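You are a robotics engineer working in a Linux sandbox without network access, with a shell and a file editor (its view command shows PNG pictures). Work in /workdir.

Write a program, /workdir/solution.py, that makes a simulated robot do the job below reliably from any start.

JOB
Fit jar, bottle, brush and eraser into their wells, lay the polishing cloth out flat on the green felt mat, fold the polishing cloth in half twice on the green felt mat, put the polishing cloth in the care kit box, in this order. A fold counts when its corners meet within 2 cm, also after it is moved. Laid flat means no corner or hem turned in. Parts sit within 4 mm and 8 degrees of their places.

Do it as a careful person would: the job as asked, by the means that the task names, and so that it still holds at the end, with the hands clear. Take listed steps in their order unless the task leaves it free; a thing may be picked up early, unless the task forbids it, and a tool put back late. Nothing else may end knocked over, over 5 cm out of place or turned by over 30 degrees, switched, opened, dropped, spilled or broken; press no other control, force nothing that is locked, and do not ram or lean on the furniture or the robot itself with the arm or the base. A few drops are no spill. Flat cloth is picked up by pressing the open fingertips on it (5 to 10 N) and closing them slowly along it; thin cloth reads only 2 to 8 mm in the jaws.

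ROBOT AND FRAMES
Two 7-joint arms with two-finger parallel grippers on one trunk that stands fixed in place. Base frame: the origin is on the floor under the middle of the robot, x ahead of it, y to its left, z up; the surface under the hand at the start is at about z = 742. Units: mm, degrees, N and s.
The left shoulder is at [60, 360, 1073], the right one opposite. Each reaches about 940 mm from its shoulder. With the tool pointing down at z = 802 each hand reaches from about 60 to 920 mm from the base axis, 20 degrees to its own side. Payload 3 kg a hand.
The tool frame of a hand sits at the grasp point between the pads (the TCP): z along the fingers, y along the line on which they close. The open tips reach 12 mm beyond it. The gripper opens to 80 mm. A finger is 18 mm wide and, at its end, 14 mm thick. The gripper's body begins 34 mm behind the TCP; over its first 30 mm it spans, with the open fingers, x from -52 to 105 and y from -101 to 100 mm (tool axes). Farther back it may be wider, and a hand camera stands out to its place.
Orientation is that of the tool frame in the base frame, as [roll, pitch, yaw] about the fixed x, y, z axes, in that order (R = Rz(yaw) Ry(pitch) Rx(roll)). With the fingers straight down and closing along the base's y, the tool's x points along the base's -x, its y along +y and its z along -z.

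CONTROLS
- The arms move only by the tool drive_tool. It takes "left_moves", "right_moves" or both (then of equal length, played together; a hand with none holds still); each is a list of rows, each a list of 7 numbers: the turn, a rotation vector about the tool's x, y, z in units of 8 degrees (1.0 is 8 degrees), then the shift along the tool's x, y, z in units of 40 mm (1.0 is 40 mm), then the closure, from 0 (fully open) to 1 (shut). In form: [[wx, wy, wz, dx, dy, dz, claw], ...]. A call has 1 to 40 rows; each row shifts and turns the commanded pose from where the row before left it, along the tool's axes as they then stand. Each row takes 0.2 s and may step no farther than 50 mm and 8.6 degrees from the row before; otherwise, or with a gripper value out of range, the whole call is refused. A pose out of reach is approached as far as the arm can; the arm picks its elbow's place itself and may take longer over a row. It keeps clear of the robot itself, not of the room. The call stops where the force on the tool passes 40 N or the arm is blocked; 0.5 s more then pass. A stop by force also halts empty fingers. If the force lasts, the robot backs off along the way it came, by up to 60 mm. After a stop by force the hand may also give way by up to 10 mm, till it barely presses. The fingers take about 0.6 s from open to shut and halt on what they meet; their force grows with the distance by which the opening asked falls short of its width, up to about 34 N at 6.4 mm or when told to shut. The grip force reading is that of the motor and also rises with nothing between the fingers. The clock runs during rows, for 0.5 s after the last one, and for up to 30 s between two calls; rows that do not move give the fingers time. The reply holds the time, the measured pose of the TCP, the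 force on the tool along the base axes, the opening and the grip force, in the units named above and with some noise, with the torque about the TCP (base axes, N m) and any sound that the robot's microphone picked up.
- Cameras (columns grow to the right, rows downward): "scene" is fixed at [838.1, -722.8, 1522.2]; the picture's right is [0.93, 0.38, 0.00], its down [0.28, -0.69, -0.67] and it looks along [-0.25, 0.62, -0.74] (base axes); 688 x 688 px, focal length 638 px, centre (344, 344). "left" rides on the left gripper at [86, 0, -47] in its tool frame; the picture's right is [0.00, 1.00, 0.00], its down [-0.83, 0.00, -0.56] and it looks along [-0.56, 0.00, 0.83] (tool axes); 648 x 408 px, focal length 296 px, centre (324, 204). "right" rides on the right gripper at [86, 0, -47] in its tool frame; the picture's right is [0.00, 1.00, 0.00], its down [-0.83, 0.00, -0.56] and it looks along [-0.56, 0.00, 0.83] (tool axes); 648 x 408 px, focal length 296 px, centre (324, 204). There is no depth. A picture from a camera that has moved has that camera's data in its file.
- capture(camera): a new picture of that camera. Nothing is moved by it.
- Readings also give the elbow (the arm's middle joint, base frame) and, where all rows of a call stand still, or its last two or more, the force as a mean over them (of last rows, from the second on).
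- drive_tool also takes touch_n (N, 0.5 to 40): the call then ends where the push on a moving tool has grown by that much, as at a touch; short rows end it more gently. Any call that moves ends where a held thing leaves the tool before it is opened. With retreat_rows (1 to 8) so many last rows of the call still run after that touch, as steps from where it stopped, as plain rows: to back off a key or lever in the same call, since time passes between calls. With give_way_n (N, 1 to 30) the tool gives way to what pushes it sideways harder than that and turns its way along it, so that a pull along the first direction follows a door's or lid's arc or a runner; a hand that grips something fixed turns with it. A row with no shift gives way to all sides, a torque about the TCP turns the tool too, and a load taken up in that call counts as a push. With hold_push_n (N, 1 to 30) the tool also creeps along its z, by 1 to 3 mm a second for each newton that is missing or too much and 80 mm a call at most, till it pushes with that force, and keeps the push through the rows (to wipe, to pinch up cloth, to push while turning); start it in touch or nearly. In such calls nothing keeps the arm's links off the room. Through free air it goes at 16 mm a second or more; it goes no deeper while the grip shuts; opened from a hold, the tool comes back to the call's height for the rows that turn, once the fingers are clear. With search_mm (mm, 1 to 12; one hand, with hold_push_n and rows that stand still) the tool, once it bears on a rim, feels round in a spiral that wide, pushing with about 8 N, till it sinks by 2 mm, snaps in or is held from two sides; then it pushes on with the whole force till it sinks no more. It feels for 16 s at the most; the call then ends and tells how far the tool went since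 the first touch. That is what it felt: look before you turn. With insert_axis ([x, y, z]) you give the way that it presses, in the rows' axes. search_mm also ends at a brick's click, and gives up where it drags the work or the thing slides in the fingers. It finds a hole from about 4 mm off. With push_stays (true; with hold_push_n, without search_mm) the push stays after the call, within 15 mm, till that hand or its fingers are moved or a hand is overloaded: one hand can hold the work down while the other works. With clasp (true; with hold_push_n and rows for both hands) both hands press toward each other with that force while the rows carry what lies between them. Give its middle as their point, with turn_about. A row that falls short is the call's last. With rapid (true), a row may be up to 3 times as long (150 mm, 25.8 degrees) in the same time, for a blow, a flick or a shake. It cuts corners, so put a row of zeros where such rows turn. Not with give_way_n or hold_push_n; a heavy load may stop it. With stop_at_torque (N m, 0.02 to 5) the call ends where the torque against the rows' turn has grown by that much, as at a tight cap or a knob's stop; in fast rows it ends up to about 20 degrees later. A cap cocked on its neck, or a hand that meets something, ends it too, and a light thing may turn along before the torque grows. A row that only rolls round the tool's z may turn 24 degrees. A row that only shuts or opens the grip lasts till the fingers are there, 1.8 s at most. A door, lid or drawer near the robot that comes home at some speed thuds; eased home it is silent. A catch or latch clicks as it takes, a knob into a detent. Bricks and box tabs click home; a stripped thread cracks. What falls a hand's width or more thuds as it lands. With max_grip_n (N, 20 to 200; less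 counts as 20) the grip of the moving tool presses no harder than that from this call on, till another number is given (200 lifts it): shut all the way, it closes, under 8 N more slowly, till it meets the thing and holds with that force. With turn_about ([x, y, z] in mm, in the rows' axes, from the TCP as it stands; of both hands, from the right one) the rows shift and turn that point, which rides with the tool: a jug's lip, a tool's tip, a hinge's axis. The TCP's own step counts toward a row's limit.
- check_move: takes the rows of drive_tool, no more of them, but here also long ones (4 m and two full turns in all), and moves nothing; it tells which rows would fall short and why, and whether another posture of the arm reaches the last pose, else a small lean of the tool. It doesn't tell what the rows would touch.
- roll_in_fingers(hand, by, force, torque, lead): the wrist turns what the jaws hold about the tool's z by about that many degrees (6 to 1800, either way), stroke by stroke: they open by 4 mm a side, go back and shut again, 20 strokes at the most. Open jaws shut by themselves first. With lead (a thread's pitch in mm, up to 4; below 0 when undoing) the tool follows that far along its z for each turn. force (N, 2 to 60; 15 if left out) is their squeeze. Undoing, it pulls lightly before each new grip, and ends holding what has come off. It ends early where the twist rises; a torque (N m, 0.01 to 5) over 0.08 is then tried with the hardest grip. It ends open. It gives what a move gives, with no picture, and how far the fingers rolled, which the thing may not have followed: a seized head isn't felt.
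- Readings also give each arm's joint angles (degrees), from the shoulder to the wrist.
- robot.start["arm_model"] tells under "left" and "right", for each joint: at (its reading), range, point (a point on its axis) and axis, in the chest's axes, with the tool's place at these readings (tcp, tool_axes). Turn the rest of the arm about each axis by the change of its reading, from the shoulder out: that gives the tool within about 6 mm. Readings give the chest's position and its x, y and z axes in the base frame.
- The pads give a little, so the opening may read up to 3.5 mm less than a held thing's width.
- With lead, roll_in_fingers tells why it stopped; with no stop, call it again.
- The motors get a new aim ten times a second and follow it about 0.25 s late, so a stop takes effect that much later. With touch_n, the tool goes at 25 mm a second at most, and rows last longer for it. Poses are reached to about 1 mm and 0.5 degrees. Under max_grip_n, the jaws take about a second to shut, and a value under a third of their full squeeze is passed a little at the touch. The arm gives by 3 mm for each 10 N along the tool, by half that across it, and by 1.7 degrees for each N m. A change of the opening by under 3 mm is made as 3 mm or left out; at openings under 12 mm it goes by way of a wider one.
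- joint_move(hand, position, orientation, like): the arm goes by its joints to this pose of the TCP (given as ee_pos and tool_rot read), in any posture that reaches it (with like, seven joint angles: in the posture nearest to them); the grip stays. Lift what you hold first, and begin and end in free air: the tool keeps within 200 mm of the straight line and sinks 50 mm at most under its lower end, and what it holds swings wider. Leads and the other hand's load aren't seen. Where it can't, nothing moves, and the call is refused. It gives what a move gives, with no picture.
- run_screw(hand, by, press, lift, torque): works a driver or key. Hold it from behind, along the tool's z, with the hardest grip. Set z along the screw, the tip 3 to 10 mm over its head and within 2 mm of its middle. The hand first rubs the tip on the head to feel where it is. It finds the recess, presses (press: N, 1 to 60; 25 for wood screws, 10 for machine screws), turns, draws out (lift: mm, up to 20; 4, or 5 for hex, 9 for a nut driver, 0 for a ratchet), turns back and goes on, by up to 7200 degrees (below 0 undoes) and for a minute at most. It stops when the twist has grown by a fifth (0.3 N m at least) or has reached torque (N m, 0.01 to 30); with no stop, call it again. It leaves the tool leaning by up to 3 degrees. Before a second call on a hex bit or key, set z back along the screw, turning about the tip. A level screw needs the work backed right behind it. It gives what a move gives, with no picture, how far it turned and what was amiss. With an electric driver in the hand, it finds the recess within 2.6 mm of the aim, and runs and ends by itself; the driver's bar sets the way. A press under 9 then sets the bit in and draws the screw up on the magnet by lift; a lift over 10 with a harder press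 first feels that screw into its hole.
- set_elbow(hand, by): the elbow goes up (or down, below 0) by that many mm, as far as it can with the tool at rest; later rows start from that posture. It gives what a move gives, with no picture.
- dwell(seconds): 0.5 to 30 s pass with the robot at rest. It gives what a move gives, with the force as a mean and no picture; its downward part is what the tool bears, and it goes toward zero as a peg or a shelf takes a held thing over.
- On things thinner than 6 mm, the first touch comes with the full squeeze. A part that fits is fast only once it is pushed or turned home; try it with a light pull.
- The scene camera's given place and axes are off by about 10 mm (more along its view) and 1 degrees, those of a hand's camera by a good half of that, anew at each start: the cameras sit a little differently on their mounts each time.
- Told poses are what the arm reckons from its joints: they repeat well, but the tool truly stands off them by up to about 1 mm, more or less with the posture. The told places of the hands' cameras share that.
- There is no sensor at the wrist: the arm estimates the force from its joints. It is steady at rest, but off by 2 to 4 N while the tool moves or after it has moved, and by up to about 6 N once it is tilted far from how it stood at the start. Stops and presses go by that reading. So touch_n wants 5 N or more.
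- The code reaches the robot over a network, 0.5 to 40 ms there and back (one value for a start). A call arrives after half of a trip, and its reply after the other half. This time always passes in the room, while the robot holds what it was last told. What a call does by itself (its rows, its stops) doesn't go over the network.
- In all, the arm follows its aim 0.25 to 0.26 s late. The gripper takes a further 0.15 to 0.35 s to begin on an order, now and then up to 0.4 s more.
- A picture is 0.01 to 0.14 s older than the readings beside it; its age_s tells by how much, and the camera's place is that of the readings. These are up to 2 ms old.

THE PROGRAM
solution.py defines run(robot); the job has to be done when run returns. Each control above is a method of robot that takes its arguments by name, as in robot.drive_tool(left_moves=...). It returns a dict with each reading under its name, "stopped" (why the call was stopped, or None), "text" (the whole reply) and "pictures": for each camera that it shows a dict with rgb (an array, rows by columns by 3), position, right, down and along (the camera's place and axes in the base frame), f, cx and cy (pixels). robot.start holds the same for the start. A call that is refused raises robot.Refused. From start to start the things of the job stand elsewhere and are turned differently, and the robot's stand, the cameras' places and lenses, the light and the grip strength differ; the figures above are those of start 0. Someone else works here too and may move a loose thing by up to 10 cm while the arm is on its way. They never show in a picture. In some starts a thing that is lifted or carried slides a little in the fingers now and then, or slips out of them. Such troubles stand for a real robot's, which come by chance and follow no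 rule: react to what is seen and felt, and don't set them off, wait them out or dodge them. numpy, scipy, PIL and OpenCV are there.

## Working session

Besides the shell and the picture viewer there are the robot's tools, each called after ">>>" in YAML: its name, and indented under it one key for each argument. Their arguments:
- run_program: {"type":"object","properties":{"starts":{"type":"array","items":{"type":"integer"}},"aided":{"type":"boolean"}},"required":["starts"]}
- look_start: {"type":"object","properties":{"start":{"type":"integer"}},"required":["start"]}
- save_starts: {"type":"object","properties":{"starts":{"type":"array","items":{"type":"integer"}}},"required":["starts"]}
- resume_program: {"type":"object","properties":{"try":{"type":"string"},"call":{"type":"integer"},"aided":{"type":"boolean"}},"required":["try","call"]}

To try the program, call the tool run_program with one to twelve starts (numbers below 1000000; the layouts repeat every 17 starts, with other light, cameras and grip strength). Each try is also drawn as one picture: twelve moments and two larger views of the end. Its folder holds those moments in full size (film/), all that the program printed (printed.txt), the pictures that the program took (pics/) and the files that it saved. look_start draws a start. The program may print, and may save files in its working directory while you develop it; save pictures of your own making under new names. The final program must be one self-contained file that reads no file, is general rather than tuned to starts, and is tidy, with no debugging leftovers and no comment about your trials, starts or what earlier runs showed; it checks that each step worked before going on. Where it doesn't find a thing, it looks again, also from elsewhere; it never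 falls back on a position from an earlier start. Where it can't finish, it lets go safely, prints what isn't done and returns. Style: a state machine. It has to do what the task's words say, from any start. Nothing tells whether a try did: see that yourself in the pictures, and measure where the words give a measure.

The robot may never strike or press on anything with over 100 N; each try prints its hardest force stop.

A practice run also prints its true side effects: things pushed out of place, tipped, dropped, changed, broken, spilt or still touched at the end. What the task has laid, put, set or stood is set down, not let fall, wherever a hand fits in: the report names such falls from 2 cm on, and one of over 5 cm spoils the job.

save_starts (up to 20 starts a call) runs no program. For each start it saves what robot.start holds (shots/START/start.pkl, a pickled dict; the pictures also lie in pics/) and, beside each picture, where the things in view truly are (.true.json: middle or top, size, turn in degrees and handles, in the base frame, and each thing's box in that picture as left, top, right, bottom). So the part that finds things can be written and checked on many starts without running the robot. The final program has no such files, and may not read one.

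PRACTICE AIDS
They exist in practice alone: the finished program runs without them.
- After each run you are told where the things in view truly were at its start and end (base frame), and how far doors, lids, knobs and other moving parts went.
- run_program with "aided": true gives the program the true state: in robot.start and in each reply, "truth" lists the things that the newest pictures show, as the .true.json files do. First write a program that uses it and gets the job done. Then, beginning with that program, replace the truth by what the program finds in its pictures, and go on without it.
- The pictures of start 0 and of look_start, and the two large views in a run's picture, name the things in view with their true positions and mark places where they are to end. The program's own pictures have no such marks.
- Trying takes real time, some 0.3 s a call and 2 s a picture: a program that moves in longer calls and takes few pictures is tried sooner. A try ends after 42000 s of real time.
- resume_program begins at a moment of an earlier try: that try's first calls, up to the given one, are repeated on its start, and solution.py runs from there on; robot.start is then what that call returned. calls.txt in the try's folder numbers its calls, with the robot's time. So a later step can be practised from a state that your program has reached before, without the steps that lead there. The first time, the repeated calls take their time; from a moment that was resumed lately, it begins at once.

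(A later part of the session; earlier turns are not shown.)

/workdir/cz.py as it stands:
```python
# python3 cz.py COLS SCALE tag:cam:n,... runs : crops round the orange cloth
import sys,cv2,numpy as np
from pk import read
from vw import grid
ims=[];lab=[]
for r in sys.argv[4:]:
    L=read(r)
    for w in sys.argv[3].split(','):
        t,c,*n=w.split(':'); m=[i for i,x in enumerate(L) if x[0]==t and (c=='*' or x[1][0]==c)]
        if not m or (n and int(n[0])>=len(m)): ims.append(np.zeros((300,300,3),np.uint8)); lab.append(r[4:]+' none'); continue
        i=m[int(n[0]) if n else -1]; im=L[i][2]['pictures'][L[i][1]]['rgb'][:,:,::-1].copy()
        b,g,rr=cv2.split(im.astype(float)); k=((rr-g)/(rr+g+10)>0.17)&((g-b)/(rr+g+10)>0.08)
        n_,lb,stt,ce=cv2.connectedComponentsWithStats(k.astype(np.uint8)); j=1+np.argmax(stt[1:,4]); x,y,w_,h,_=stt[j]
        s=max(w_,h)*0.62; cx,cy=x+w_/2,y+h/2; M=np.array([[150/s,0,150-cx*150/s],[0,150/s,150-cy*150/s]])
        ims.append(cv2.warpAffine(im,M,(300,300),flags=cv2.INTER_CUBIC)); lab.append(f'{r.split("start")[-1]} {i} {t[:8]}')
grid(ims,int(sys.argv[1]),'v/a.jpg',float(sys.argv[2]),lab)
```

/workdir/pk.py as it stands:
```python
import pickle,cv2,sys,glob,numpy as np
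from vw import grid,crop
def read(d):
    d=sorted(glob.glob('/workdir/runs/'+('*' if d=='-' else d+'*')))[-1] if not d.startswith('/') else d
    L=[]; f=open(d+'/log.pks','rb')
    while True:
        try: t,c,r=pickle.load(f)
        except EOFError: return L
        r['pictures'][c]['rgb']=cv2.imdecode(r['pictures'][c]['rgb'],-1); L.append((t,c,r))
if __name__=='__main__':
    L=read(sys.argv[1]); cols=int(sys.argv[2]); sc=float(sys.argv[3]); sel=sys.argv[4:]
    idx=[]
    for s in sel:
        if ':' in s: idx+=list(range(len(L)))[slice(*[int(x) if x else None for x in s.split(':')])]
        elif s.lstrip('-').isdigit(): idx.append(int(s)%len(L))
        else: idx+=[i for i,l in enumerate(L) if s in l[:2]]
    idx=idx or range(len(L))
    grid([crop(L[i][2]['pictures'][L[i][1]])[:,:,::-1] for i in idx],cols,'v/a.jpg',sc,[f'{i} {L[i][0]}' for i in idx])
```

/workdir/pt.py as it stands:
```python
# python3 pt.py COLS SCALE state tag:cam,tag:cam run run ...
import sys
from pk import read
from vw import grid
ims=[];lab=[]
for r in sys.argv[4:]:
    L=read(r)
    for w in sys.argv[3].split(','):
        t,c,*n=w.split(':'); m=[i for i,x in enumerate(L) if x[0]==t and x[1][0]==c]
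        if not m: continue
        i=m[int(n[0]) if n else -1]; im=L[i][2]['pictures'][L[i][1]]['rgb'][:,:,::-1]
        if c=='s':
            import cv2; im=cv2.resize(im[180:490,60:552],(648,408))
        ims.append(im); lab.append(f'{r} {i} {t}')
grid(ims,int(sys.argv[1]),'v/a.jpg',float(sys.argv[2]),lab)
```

View /workdir/v/a.jpg

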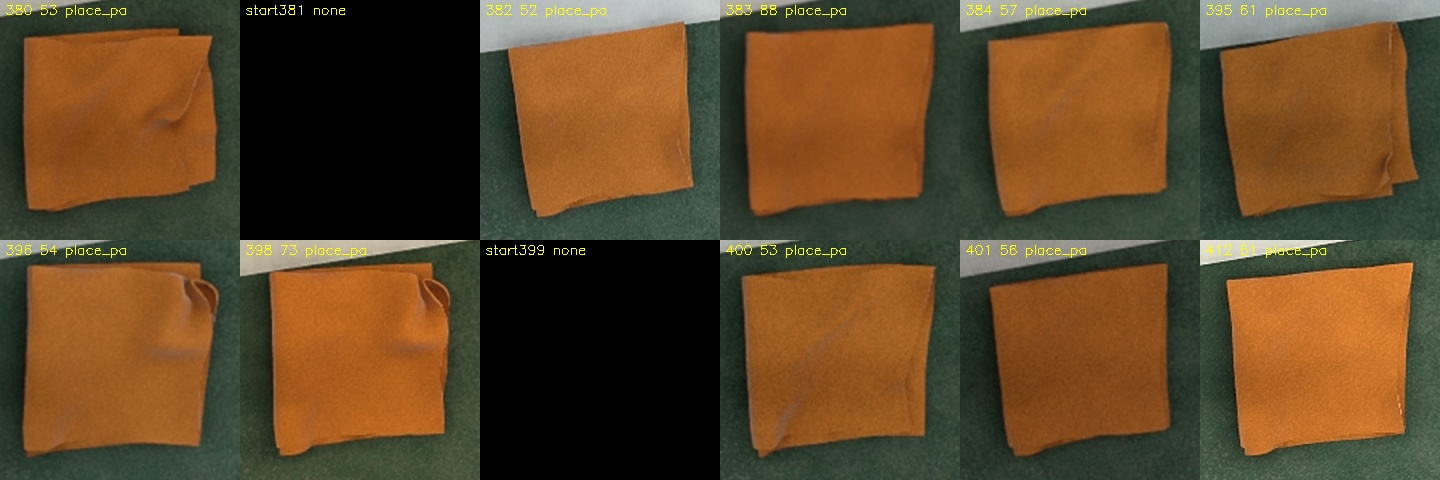

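```bash
cd /workdir; python3 rep.py 136_ 135_ | cut -d'|' -f2,4,6; for s in 398 396 384; do echo $s; sed -n '/== fold_twice/,/== place_/p' runs/148_start$s/trace.txt | grep "^#.*t=\|> cloth\|@\|==" | head -14| cut -c1-330; done; python3 pt.py 3 0.75 'Dlift:r,over:r,after:r' 148_start396 148_start398 148_start412
```

```text
 sm2 ce F1 F2 tp jog | 7.5/3.9 |  
 sm2 ce F1 F23 tp jog | 5.8/2.5 7.2/3.0 5.5/3.5 |  
 sm2 ce F1 F2 tp jog | 5.5/3.5 |  
 sm2 ce F1 F2 tp jog | 5.9/5.6 |  
 sm2 ce F1 F2 tp jog | 6.0/3.5 |  
 sm2 ce F1 F2 tp jog | 6.3/5.9 |  
 sm2 ce F1 F22 tp jog | 11.1/3.5 4.9/3.5 |  
 sm2 ce F1 F2 tp jog | 6.2/3.8 |  
 sm2 ce F1 F2 tp jog | 5.5/4.6 | F2#180  
 sm2 ce F1 F2 tp jog | 5.6/3.5 |  
 sm2 ce F1 F22 tp jog | 5.8/1.9 6.5/4.0 |  
 sm2 ce F1 F2 tp jog | 5.8/4.8 |  
 sm2 ce F1 F2 tp jog | 5.8/3.7 |  
 sm2 ce F1 F2 tp jog | 5.6/3.4 |  
 sm2 ce F1 F2 tp jog | 6.0/13.3 |  
 sm2 ce F1 F2 tp jog | 5.4/3.4 |  
 sm2 ce F1 F2 tp jog | 5.8/14.3 |  
 sm2 ce F1 F2 tp jog | 5.7/12.4 |  
 sm2 ce F1 F2 tp jog | 6.7/3.4 | F2#222  
 sm2 ce F1 F24 tp jog | 3.4/2.6 3.4/2.0 5.0/2.8 6.6/4.6 |  
 sm2 ce F1 F2 tp jog | 6.2/3.4 | F2#194 F2#196  
 sm2 ce F1 F2 tp jog | 5.0/4.0 |  
 sm2 ce F1 F2 tp jog | 5.9/3.5 |  
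 sm2 ce F1 F22 tp jog | 6.5/3.0 6.5/3.5 |  
398
== fold_twice  (after call 262)
#263 t=361.2 real 0 n=1   | l [587.9, 103.4, 1029.1] [179.6, -19.9, 166.9] F[-0.7, -0.7, -0.3] o79.9 g0 | r [427.8, -438.8, 999.9] [180.0, 0.0, 179.6] F[-0.4, -1.2, 1.2] o79.9 g0
#264 t=366.5 real 2 n=24   | l [639.2, -27.5, 890.2] [-176.9, 15.1, -3.9] F[-0.7, 0.1, -0.2] o57.2 g0 | r [448.2, -18.0, 889.2] [176.7, 20.2, 176.3] F[1.5, -0.1, 0.8] o56.7 g0
#267 t=368.4 real 1 n=6   | l [639.0, -27.8, 787.7] [-176.9, 15.0, -3.8] F[-0.9, -0.1, -0.3] o57.2 g0 | r [528.7, -23.2, 786.2] [176.6, 20.2, 176.2] F[2.4, 0.6, 0.6] o56.7 g0
#268 t=369.3 real 1 n=2   | l [638.9, -27.7, 762.0] [-176.9, 15.0, -3.8] F[-1.1, -1.0, 0.4] o57.2 g0 | r [528.6, -22.7, 761.3] [176.6, 20.2, 176.3] F[1.2, 1.0, 0.9] o56.7 g0
#269 t=370.8 real 3 n=5   | l [639.6, -27.8, 758.0] [-177.5, 15.1, -4.4] F[-5.5, 4.3, 14.1] o56.7 g0 | r [528.6, -22.2, 758.0] [177.2, 20.3, 176.5] F[0.9, -0.9, 9.8] o57.0 g1
#270 t=373.3 real 6 n=8 {'max_grip_n': 200} stopped in row 8 (right hand): the held thing left the tool; the commanded pose is now the measured one | l [641.2, -10.3, 758.8] [-176.8, 14.7, -4.1] F[-1.0, -1.4, 1.0] o17.0 g0 | r [530.7, -1.8, 758.2] [176.4, 20.0, 176.2] F[2.0, 0.2, 3.4] o16.7 g0
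#271 t=374.2 real 2 n=2   | l [641.4, -9.6, 758.0] [-176.6, 14.5, -4.1] F[-1.5, -4.5, 11.8] o16.7 g0 | r [530.8, -1.9, 758.0] [176.4, 20.1, 176.1] F[1.6, -0.2, 8.2] o16.2 g0
#272 t=375.4 real 3 n=3   | l [640.6, -4.8, 758.3] [-176.4, 14.8, -4.0] F[0.7, -3.2, 1.7] o17.0 g0 | r [530.9, -0.8, 759.1] [176.5, 20.0, 176.2] F[2.2, 0.0, 0.4] o16.2 g0
#273 t=377.6 real 5 n=1 {'max_grip_n': 20}  | l [640.5, -4.2, 758.6] [-176.5, 15.1, -3.9] F[-0.1, -2.4, 2.4] o5.7 g23 | r [531.4, -0.3, 759.1] [176.4, 20.0, 176.2] F[2.3, 1.0, 1.4] o2.4 g23
#274 t=378.7 real 3 n=3   | l [641.1, 3.9, 791.1] [-179.9, 15.1, -3.8] F[0.3, -1.0, -0.2] o5.7 g23 | r [531.8, 7.9, 792.4] [-180.0, 20.1, 176.3] F[1.3, -0.5, -0.8] o1.9 g22
#275 t=380.0 real 4 n=4   | l [640.0, -4.1, 761.2] [-176.5, 15.1, -4.1] F[-0.8, -0.8, 0.5] o5.7 g24 | r [531.3, -1.1, 763.4] [176.6, 20.2, 176.0] F[1.1, 0.3, 1.9] o1.9 g21
#276 t=383.2 real 6 n=11 {'max_grip_n': 200}  | l [639.2, -29.5, 761.5] [-176.5, 15.2, -4.0] F[0.1, 0.1, 0.8] o57.0 g0 | r [529.4, -26.1, 763.3] [176.5, 20.2, 176.1] F[0.9, 1.1, 0.1] o57.0 g0
#277 t=384.3 real 1 n=3   | l [639.1, -29.5, 806.3] [-176.5, 15.2, -4.0] F[-0.5, -1.7, -0.8] o57.0 g0 | r [529.2, -26.8, 807.8] [176.5, 20.2, 176.1] F[1.5, 0.2, 0.1] o57.0 g0
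396
== fold_twice  (after call 213)
#214 t=284.4 real 0 n=1   | l [582.5, 99.8, 1030.6] [-179.8, -19.9, 166.4] F[-0.5, -0.7, 0.0] o80.0 g0 | r [429.6, -439.4, 1000.7] [-180.0, 0.0, 179.8] F[-0.3, 0.6, 1.3] o79.8 g0
#215 t=289.6 real 2 n=23   | l [639.2, -28.2, 889.2] [-176.3, 15.1, -1.9] F[-0.1, 1.5, -0.4] o57.0 g0 | r [448.6, -24.1, 889.6] [176.4, 19.8, 178.0] F[1.0, -1.2, -0.5] o56.8 g0
#218 t=291.4 real 1 n=6   | l [639.7, -28.4, 787.2] [-176.3, 15.1, -1.8] F[-1.0, 0.3, -1.1] o57.0 g0 | r [528.5, -26.7, 786.6] [176.4, 19.8, 177.9] F[-0.5, -1.4, 0.9] o56.8 g0
#219 t=292.3 real 1 n=2   | l [639.7, -28.2, 761.4] [-176.4, 15.0, -1.8] F[0.4, -0.1, -0.8] o57.0 g0 | r [527.8, -26.9, 760.7] [176.4, 19.8, 178.0] F[0.9, 0.3, 0.2] o56.8 g0
#220 t=293.9 real 3 n=5   | l [639.9, -28.3, 758.0] [-177.3, 14.8, -2.2] F[-2.9, 4.8, 13.4] o56.4 g0 | r [528.2, -27.0, 758.4] [177.1, 19.9, 178.2] F[0.7, -1.6, 10.3] o57.0 g0
#221 t=294.9 real 3 n=8 {'max_grip_n': 200} stopped in row 3 (right hand): the force on the tool passed its limit at 49 N (the readings are from after the stop); the commanded pose is now the measured one | l [640.7, -29.1, 757.9] [-177.5, 14.6, -2.4] F[1.2, -0.5, 1.6] o40.9 g0 | r [527.6, -25.1, 758.0] [177.7, 20.0, 178.4] F[0.
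#222 t=295.9 real 2 n=2   | l [639.7, -24.6, 757.6] [-177.4, 14.7, -2.6] F[1.5, -7.6, 8.7] o41.2 g2 | r [528.5, -23.5, 757.8] [177.7, 20.0, 177.9] F[-7.1, -10.4, 12.7] o42.4 g5 stops so far: 1, the hardest at 49 N
#223 t=297.0 real 4 n=5 {'max_grip_n': 200} stopped in row 4 (right hand): the force on the tool passed its limit at 48 N (the readings are from after the stop); the commanded pose is now the measured one | l [640.2, -17.3, 758.3] [-177.0, 14.9, -2.4] F[-0.8, -0.2, 1.4] o21.3 g0 | r [528.7, -14.8, 757.7] [177.0, 20.0, 178.1] F[0
#224 t=297.9 real 3 n=2   | l [640.8, -14.7, 757.6] [-176.6, 14.5, -1.9] F[-1.8, -5.1, 12.5] o20.7 g0 | r [529.7, -10.9, 757.5] [176.8, 20.2, 178.2] F[-1.6, -7.3, 9.8] o20.7 g2 stops so far: 2, the hardest at 49 N
#225 t=299.2 real 3 n=1 {'max_grip_n': 200}  | l [641.0, -11.4, 757.8] [-176.5, 14.7, -1.9] F[-0.9, -2.0, 13.4] o15.8 g0 | r [529.9, -7.0, 757.7] [176.4, 20.2, 178.0] F[-1.7, -4.6, 9.3] o15.0 g2 stops so far: 2, the hardest at 49 N
#226 t=300.3 real 3 n=3   | l [640.3, -7.7, 758.3] [-176.5, 15.0, -1.9] F[1.2, -2.0, 2.5] o15.6 g0 | r [530.2, -5.2, 758.7] [176.3, 20.2, 178.0] F[0.7, -2.4, 0.6] o15.0 g0 stops so far: 2, the hardest at 49 N
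#227 t=302.5 real 6 n=1 {'max_grip_n': 20}  | l [640.4, -7.4, 758.5] [-176.3, 14.9, -1.9] F[0.7, -1.3, 2.4] o5.7 g21 | r [530.5, -4.9, 759.3] [176.2, 20.4, 178.1] F[0.8, -2.2, 2.9] o3.8 g22 stops so far: 2, the hardest at 49 N
#228 t=303.6 real 3 n=3   | l [640.3, 2.0, 791.0] [-179.7, 15.0, -1.8] F[-0.7, -0.2, -1.1] o5.7 g21 | r [530.5, 3.6, 792.1] [179.6, 19.9, 178.1] F[1.7, -0.6, -0.5] o3.6 g22 stops so far: 2, the hardest at 49 N
384
== fold_twice  (after call 223)
#224 t=290.3 real 0 n=1   | l [582.3, 95.6, 1029.8] [179.9, -19.9, 166.4] F[-0.8, 1.0, -0.3] o79.6 g0 | r [431.1, -440.4, 998.2] [180.0, 0.1, -180.0] F[-2.2, 0.6, -1.5] o80.0 g0
#225 t=295.4 real 2 n=23   | l [644.3, -32.8, 890.0] [-176.4, 15.1, -0.1] F[0.4, 1.3, 1.1] o56.7 g0 | r [454.7, -35.2, 890.3] [176.5, 19.8, 180.0] F[-1.8, -0.4, -1.7] o56.9 g0
#228 t=297.2 real 1 n=6   | l [644.5, -32.6, 787.2] [-176.4, 15.1, 0.0] F[-0.7, 0.2, 0.3] o56.7 g0 | r [534.8, -35.3, 787.2] [176.5, 19.8, 180.0] F[-2.5, -0.1, -0.2] o56.9 g0
#229 t=298.1 real 1 n=2   | l [644.9, -32.4, 761.8] [-176.4, 15.1, 0.0] F[0.1, 0.0, 1.4] o56.7 g0 | r [534.3, -35.0, 762.2] [176.5, 19.8, -179.9] F[-2.3, 0.1, -1.6] o56.9 g0
#230 t=299.7 real 3 n=5   | l [645.4, -32.4, 758.3] [-177.3, 15.0, -0.6] F[-6.9, 5.8, 15.7] o55.9 g0 | r [534.2, -34.4, 758.5] [177.0, 20.0, -179.9] F[-2.5, -0.5, 8.8] o57.0 g0
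#231 t=302.4 real 7 n=8 {'max_grip_n': 200} stopped in row 8 (right hand): the held thing left the tool; the commanded pose is now the measured one | l [646.2, -14.8, 758.4] [-176.5, 14.7, 0.1] F[0.0, 0.4, 2.2] o16.8 g0 | r [535.0, -14.2, 758.8] [176.2, 19.8, 180.0] F[-2.0, -2.1, 0.6] o14.1 g2
#232 t=304.2 real 5 n=2  stopped in row 2 (right hand): the force on the tool passed its limit at 52 N (the readings are from after the stop); the commanded pose is now the measured one | l [645.9, -14.4, 758.3] [-176.4, 14.7, 0.0] F[-0.3, 0.6, 2.7] o16.8 g0 | r [536.5, -13.7, 758.6] [175.8, 20.0, 179.6] F[-2.2, -0.7, 1.5] o14.1
#233 t=305.3 real 2 n=3   | l [645.9, -9.6, 758.6] [-176.7, 15.2, -0.1] F[0.6, -1.4, 1.5] o16.6 g0 | r [536.0, -12.9, 759.0] [176.3, 20.2, 179.7] F[-1.5, 0.5, -0.5] o14.1 g0 stops so far: 1, the hardest at 52 N
#234 t=306.8 real 4 n=1 {'max_grip_n': 20}  | l [645.5, -9.5, 758.8] [-176.5, 15.2, 0.0] F[-0.9, 0.7, 3.7] o9.2 g21 | r [536.7, -13.4, 759.6] [176.3, 20.1, 179.6] F[0.5, -0.2, 0.3] o1.9 g25 stops so far: 1, the hardest at 52 N
#235 t=307.9 real 3 n=3   | l [644.6, -0.4, 791.4] [179.9, 15.1, 0.2] F[-2.5, 0.7, -1.1] o9.2 g20 | r [536.3, -4.1, 792.1] [-179.8, 19.8, 179.9] F[0.3, -0.5, -1.3] o1.9 g26 stops so far: 1, the hardest at 52 N
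#236 t=309.2 real 3 n=4   | l [644.8, -9.4, 761.0] [-176.5, 15.2, 0.0] F[-2.3, 2.3, 0.7] o9.2 g20 | r [536.8, -13.4, 762.7] [176.5, 20.1, 179.6] F[0.9, -0.4, 0.4] o1.9 g26 stops so far: 1, the hardest at 52 N
#237 t=312.0 real 6 n=11 {'max_grip_n': 200}  | l [645.7, -33.5, 762.6] [-176.5, 15.2, 0.1] F[0.4, 1.8, -0.8] o57.1 g0 | r [535.6, -37.0, 762.4] [176.6, 19.8, 179.9] F[-2.2, -0.4, -0.8] o57.0 g0 stops so far: 1, the hardest at 52 N
#238 t=313.2 real 1 n=3   | l [646.1, -33.3, 807.2] [-176.5, 15.2, 0.1] F[0.1, 1.3, 0.8] o57.1 g0 | r [535.6, -37.8, 808.0] [176.5, 20.0, 179.9] F[-2.2, 0.5, -1.3] o57.0 g0 stops so far: 1, the hardest at 52 N
```

View /workdir/v/a.jpg

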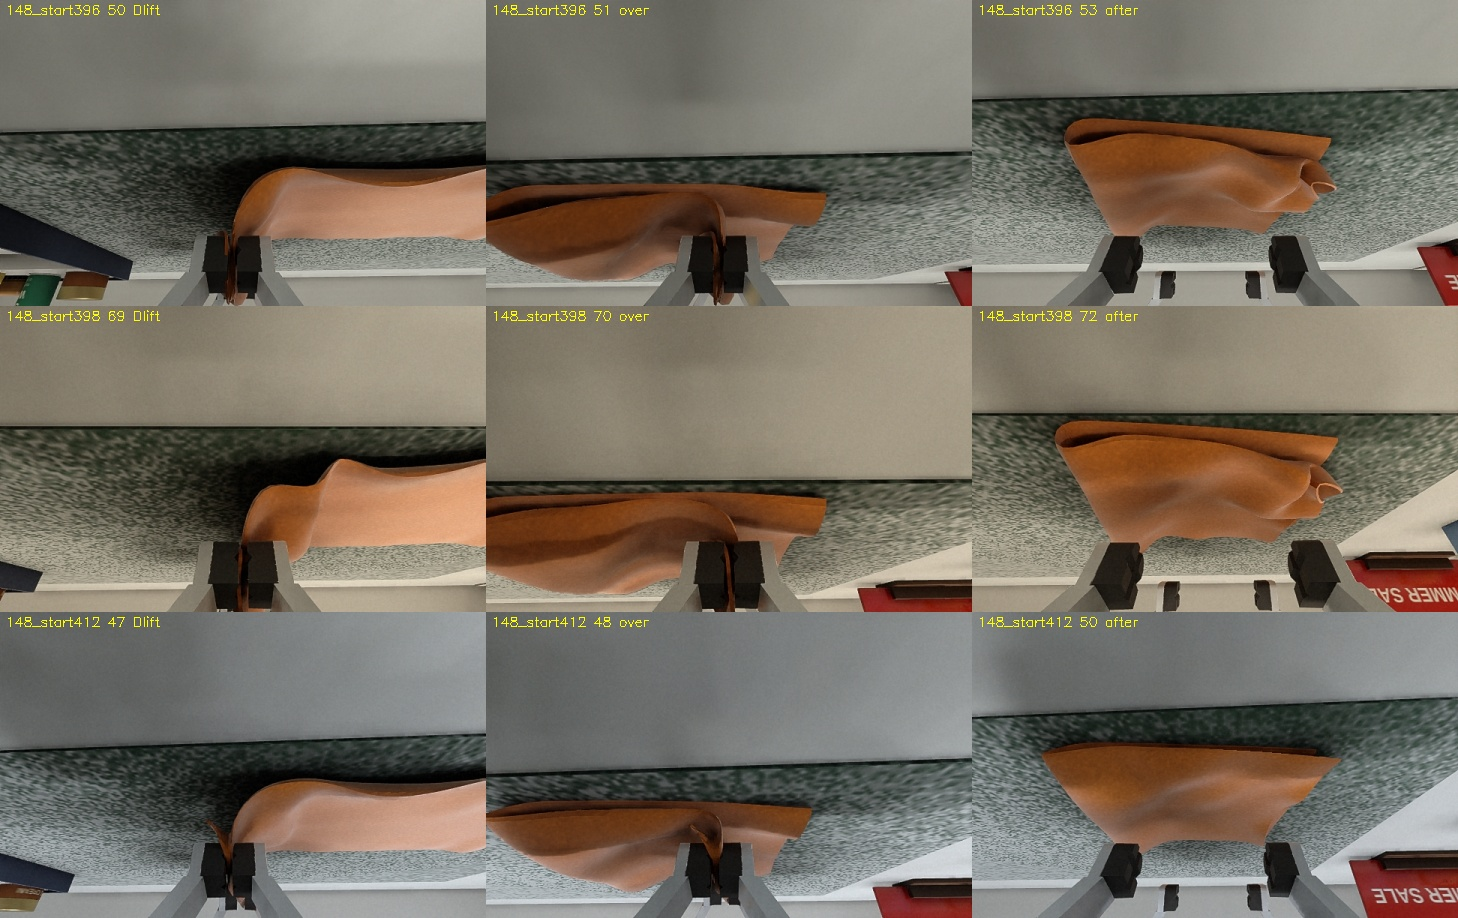

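```bash
cd /workdir; cat m_fabric.py; for s in 381 399; do echo $s; sed -n '/== press_crease/,$p' runs/148_start$s/trace.txt | grep "> cloth" | cut -c1-200 | head -16; done; python3 cz.py 6 0.8 'place_strip:l:3,place_strip:l:4,place_strip:l:5,place_strip:l,study_cloth:*:5,study_cloth:*:6' 148_start381 148_start399 142_start376 148_start395
```

```text
# ---------------------------------------------------------------------------
# The looks of the cloth
# ---------------------------------------------------------------------------

CLOTH_SIDE = 302.0


def redness(view):
    red, green, blue = cv2.split(view.colours)
    return np.minimum(red - green, 3 * (green - blue)) / (red + green + 0.05)


class Silhouette:
    """The cloth from above: the largest patch of ground that is orange in every view that shows it."""

    def __init__(self, views, centre, level=MAT_Z + 2):
        origin = np.round(centre[:2]) - (400, 560)
        ground = lattice(origin[0] + np.arange(800), origin[1] + np.arange(1120), (level,)).reshape(1120, 800, 3)
        seen, bare = np.zeros((2, *ground.shape[:2]), bool)
        for view in views:
            pixels = view.project(ground).astype(np.float32)
            shown = view.lookup(view.clear, pixels)
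            seen |= shown
            bare |= shown & (cv2.remap(redness(view), pixels, None, cv2.INTER_LINEAR) < 0.07)
        mask = cv2.morphologyEx((seen & ~bare).astype(np.uint8), cv2.MORPH_OPEN, np.ones((3, 3)))
        contours = cv2.findContours(mask, cv2.RETR_EXTERNAL, cv2.CHAIN_APPROX_NONE)[0]
        contour = max(contours, key=cv2.contourArea, default=np.zeros((1, 1, 2), np.int32))
        inside = cv2.fillPoly(np.zeros_like(mask), [contour], 1)
        self.level = level
        self.rim = contour[:, 0] + origin
        self.points = ground[inside > 0][:, :2]
        self.centre = self.points.mean(axis=0)
        self.share = len(self.points) / CLOTH_SIDE ** 2
        hidden = ndimage.binary_dilation(~seen, iterations=3)[contour[:, 0, 1], contour[:, 0, 0]]
        self.cut = self.rim[hidden]

    @property
    def found(self):
        return self.share > 0.08

    @property
    def whole(self):
        return self.found and len(self.cut) < 15

    @property
    def yaw(self):
        """The turn of the smallest rectangle round it, between -45 and 45 degrees."""
        return wrap(cv2.minAreaRect(self.rim.astype(np.float32))[2], 90)

    def extent(self, direction):
        return np.ptp(self.rim @ heading(direction))

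    def edge(self, direction, aside=0.0, length=110.0):
        """The middle and the outward bearing of a stretch of the rim that faces in direction."""
        out, left = heading(direction), heading(direction + 90)
        local = (self.rim - self.centre) @ np.c_[left, out] - (aside, 0)
        stations = np.arange(-length / 2, length / 2 + 1, 5)
        depths = [local[np.abs(local[:, 0] - station) < 2, 1].max(initial=-np.inf) for station in stations]
        met = np.isfinite(depths)
        slope, depth = np.polyfit(stations[met], np.array(depths)[met], 1)
        return self.centre + left * aside + out * depth, direction - math.degrees(math.atan(slope))

    def corners(self, yaw):
        """Its outermost points: near left, near right, far right and far left."""
        return np.array([self.rim[np.argmax(self.rim @ heading(yaw + turn))] for turn in (135, 225, 315, 45)])

    def square_tip(self, direction):
        """The corner of the rectangle round it that faces in direction."""
        return sum(out * (self.rim @ out).max() for out in (heading(direction - 45), heading(direction + 45)))

    def behind_corner(self, direction, depth):
        """The point that far behind the corner that faces in direction, and the cloth's width a little behind that."""
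        out, side = heading(direction), heading(direction + 90)
        level = (self.rim @ out).max() - depth
        across = self.rim[np.abs(self.rim @ out - level + 9) < 1.5] @ side
        return out * level + side * (across.max() + across.min()) / 2, np.ptp(across)

    def worst_corner(self):
        """Of the points where its edges would meet, the one farthest off the rim: how far, the point, its bearing."""
        found = []
        for direction in self.yaw + np.arange(0, 360, 90):
            (first, facing), (second, turned_facing) = self.edge(direction, 80, 60), self.edge(direction + 90, -80, 60)
            normals = np.array([heading(facing), heading(turned_facing)])
            point = np.linalg.lstsq(normals, np.sum(normals * (first, second), axis=1), rcond=None)[0]
            found.append((np.linalg.norm(self.rim - point, axis=1).min(), point, direction + 45))
        return max(found, key=lambda corner: corner[0])

    @property
    def spread(self):
        return self.share > 0.985

    @property
    def flat(self):
        return self.spread and self.worst_corner()[0] < 7

    def folded(self, times):
        """Whether it has the outline of a cloth folded in half so many times."""
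        short, long = sorted(self.extent(self.yaw + turn) for turn in (0, 90))
        if times == 1:
            return 0.47 < self.share < 0.59 and short < 172 and 285 < long < 328
        return 0.22 < self.share < 0.34 and long < 190

    def stayed(self, view, slack):
        """Whether a later picture still shows cloth all over it, but for slack along the rim."""
        points = self.points[::23]
        points = points[[cv2.pointPolygonTest(self.rim.astype(np.float32), point.tolist(), True) > slack for point in points]]
        pixels = view.project(np.insert(points, 2, self.level, axis=1))
        shown = view.lookup(view.clear, pixels)
        return np.sum(view.lookup(redness(view), pixels)[shown] < 0.07) < 8 + 0.01 * shown.sum()
381
   > cloth share 0.529 yaw -0.3 [578. 126.] [[505, 281], [498, -28], [653, -27], [652, 281]] [309, 155, 308, 147, 342, 345] TRUE ([301, 6, 301, 6, 295, 307], (0.51, 754.0))
   > cloth share 0.516 yaw -2.0 [577. 127.] [[508, 281], [496, -20], [643, -25], [655, 277]] [301, 147, 302, 147, 334, 337] TRUE ([297, 3, 300, 5, 295, 302], (0.51, 763.0))
   > cloth share 0.500 yaw -2.2 [578. 130.] [[509, 278], [498, -8], [644, -18], [656, 275]] [286, 146, 293, 147, 325, 324] TRUE ([288, 5, 292, 6, 286, 294], (0.5, 763.0))
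   > cloth share 0.504 yaw -1.6 [578. 129.] [[509, 279], [496, -10], [640, -25], [657, 274]] [289, 145, 299, 148, 331, 326] TRUE ([281, 11, 294, 5, 289, 286], (0.48, 773.0))
   > cloth share 0.500 yaw -3.3 [577. 129.] [[510, 279], [490, -5], [638, -29], [657, 273]] [285, 150, 303, 147, 334, 324] TRUE ([277, 16, 295, 5, 290, 282], (0.49, 764.0))
   > cloth share 0.495 yaw -4.2 [577. 132.] [[510, 279], [487, 6], [635, -28], [657, 275]] [274, 152, 304, 147, 331, 318] TRUE ([277, 18, 298, 5, 293, 282], (0.49, 767.0))
   > cloth share 0.505 yaw -1.7 [581. 125.] [[506, 273], [495, -10], [647, -31], [653, 276]] [283, 153, 307, 147, 335, 327] TRUE ([284, 17, 303, 5, 298, 289], (0.5, 767.0))
   > cloth share 0.496 yaw -2.8 [582. 125.] [[512, 271], [496, -4], [646, -28], [658, 269]] [275, 152, 297, 146, 328, 317] TRUE ([273, 17, 293, 5, 288, 278], (0.47, 765.0))
   > cloth share 0.472 yaw -3.7 [578. 129.] [[509, 270], [490, 8], [633, -20], [657, 264]] [263, 146, 285, 148, 315, 306] TRUE ([284, 7, 284, 2, 283, 285], (0.46, 770.0))
   > cloth share 0.463 yaw -3.1 [576. 132.] [[510, 272], [489, 15], [629, -14], [657, 264]] [258, 143, 279, 147, 310, 300] TRUE ([288, 20, 283, 3, 282, 288], (0.46, 769.0))
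   > cloth share 0.464 yaw -3.1 [575. 132.] [[510, 272], [489, 15], [627, -16], [657, 264]] [258, 141, 282, 147, 311, 300] TRUE ([288, 20, 283, 3, 282, 288], (0.46, 769.0))
   > cloth share 0.512 yaw 2.0 [641. -54.] [[564, 96], [578, -209], [721, -200], [710, 100]] [305, 143, 300, 146, 335, 336] TRUE ([305, 16, 300, 2, 299, 306], (0.49, 763.0))
   > cloth share 0.528 yaw -17.9 [617. 146.] [[598, 317], [498, 22], [646, -18], [736, 271]] [311, 153, 303, 145, 338, 344] TRUE ([302, 9, 299, 4, 296, 304], (0.52, 756.0))
   > cloth share 0.525 yaw 6.2 [610. -44.] [[521, 101], [552, -208], [704, -181], [667, 119]] [311, 154, 302, 147, 336, 347] TRUE ([302, 4, 302, 3, 300, 304], (0.53, 755.0))
   > cloth share 0.526 yaw 13.8 [684. 158.] [[577, 289], [644, -10], [793, 33], [716, 329]] [306, 155, 306, 145, 335, 347] TRUE ([306, 6, 305, 3, 303, 308], (0.53, 758.0))
   > cloth share 0.524 yaw -3.8 [706. -53.] [[643, 105], [619, -202], [771, -207], [789, 100]] [308, 152, 308, 146, 337, 347] TRUE ([307, 3, 307, 3, 306, 309], (0.53, 758.0))
399
   > cloth share 0.531 yaw 0.0 [629. 128.] [[554, 281], [552, -28], [707, -23], [702, 285]] [309, 155, 308, 148, 340, 347] TRUE ([301, 5, 302, 7, 296, 307], (0.51, 754.0))
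   > cloth share 0.499 yaw -0.5 [633. 133.] [[557, 279], [551, -5], [699, -20], [705, 281]] [284, 149, 301, 148, 331, 325] TRUE ([298, 4, 300, 6, 295, 303], (0.5, 763.0))
   > cloth share 0.483 yaw 1.6 [634. 131.] [[554, 268], [562, -7], [709, -14], [704, 274]] [275, 147, 288, 150, 322, 315] TRUE ([275, 13, 286, 4, 287, 274], (0.46, 770.0))
   > cloth share 0.485 yaw 0.0 [634. 130.] [[555, 266], [556, -10], [704, -14], [705, 272]] [276, 148, 286, 150, 317, 319] TRUE ([250, 28, 274, 5, 277, 247], (0.47, 771.0))
   > cloth share 0.481 yaw -0.7 [633. 131.] [[555, 267], [551, -6], [702, -11], [707, 270]] [273, 151, 281, 152, 314, 317] TRUE ([267, 11, 272, 6, 276, 263], (0.47, 766.0))
   > cloth share 0.474 yaw -0.4 [635. 133.] [[557, 267], [554, -1], [703, -9], [709, 267]] [268, 149, 276, 152, 312, 310] TRUE ([271, 9, 273, 9, 279, 265], (0.46, 767.0))
   > cloth share 0.475 yaw -0.2 [635. 133.] [[557, 267], [553, 0], [703, -9], [709, 268]] [267, 150, 277, 152, 312, 310] TRUE ([271, 9, 273, 9, 279, 265], (0.46, 767.0))
   > cloth share 0.527 yaw -7.6 [694. 263.] [[638, 421], [598, 124], [738, 100], [790, 401]] [300, 142, 305, 153, 336, 337] TRUE ([306, 7, 303, 10, 310, 299], (0.52, 764.0))
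   > cloth share 0.528 yaw -13.1 [720.  85.] [[680, 249], [611, -43], [756, -78], [829, 213]] [300, 149, 300, 153, 336, 336] TRUE ([306, 11, 306, 10, 313, 300], (0.53, 763.0))
   > cloth share 0.530 yaw 2.1 [749. 259.] [[668, 408], [680, 104], [829, 113], [820, 413]] [304, 149, 300, 152, 336, 339] TRUE ([307, 11, 307, 9, 313, 301], (0.53, 763.0))
   > cloth share 0.535 yaw 10.5 [696.  50.] [[594, 186], [654, -120], [796, -81], [737, 218]] [312, 147, 305, 147, 335, 348] TRUE ([305, 8, 303, 9, 310, 298], (0.53, 763.0))
   > cloth share 0.534 yaw -0.4 [688. 250.] [[616, 404], [612, 94], [759, 98], [768, 400]] [310, 147, 302, 152, 338, 343] TRUE ([307, 9, 305, 9, 312, 300], (0.53, 763.0))
   > cloth share 0.539 yaw -0.4 [716.  48.] [[642, 202], [636, -106], [788, -102], [795, 199]] [308, 152, 301, 153, 337, 344] TRUE ([307, 10, 307, 8, 313, 301], (0.54, 756.0))
   > cloth share 0.534 yaw -15.7 [679. 246.] [[650, 415], [562, 119], [711, 83], [793, 375]] [309, 153, 303, 148, 338, 345] TRUE ([304, 10, 306, 4, 310, 300], (0.53, 756.0))
   > cloth share 0.536 yaw -9.5 [697.  62.] [[648, 225], [595, -77], [747, -98], [796, 203]] [307, 153, 305, 150, 338, 345] TRUE ([306, 9, 307, 6, 312, 301], (0.53, 756.0))
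   > cloth share 0.537 yaw 3.8 [745. 257.] [[659, 404], [679, 97], [830, 113], [809, 418]] [308, 152, 306, 151, 338, 346] TRUE ([307, 9, 307, 5, 311, 303], (0.53, 755.0))
```

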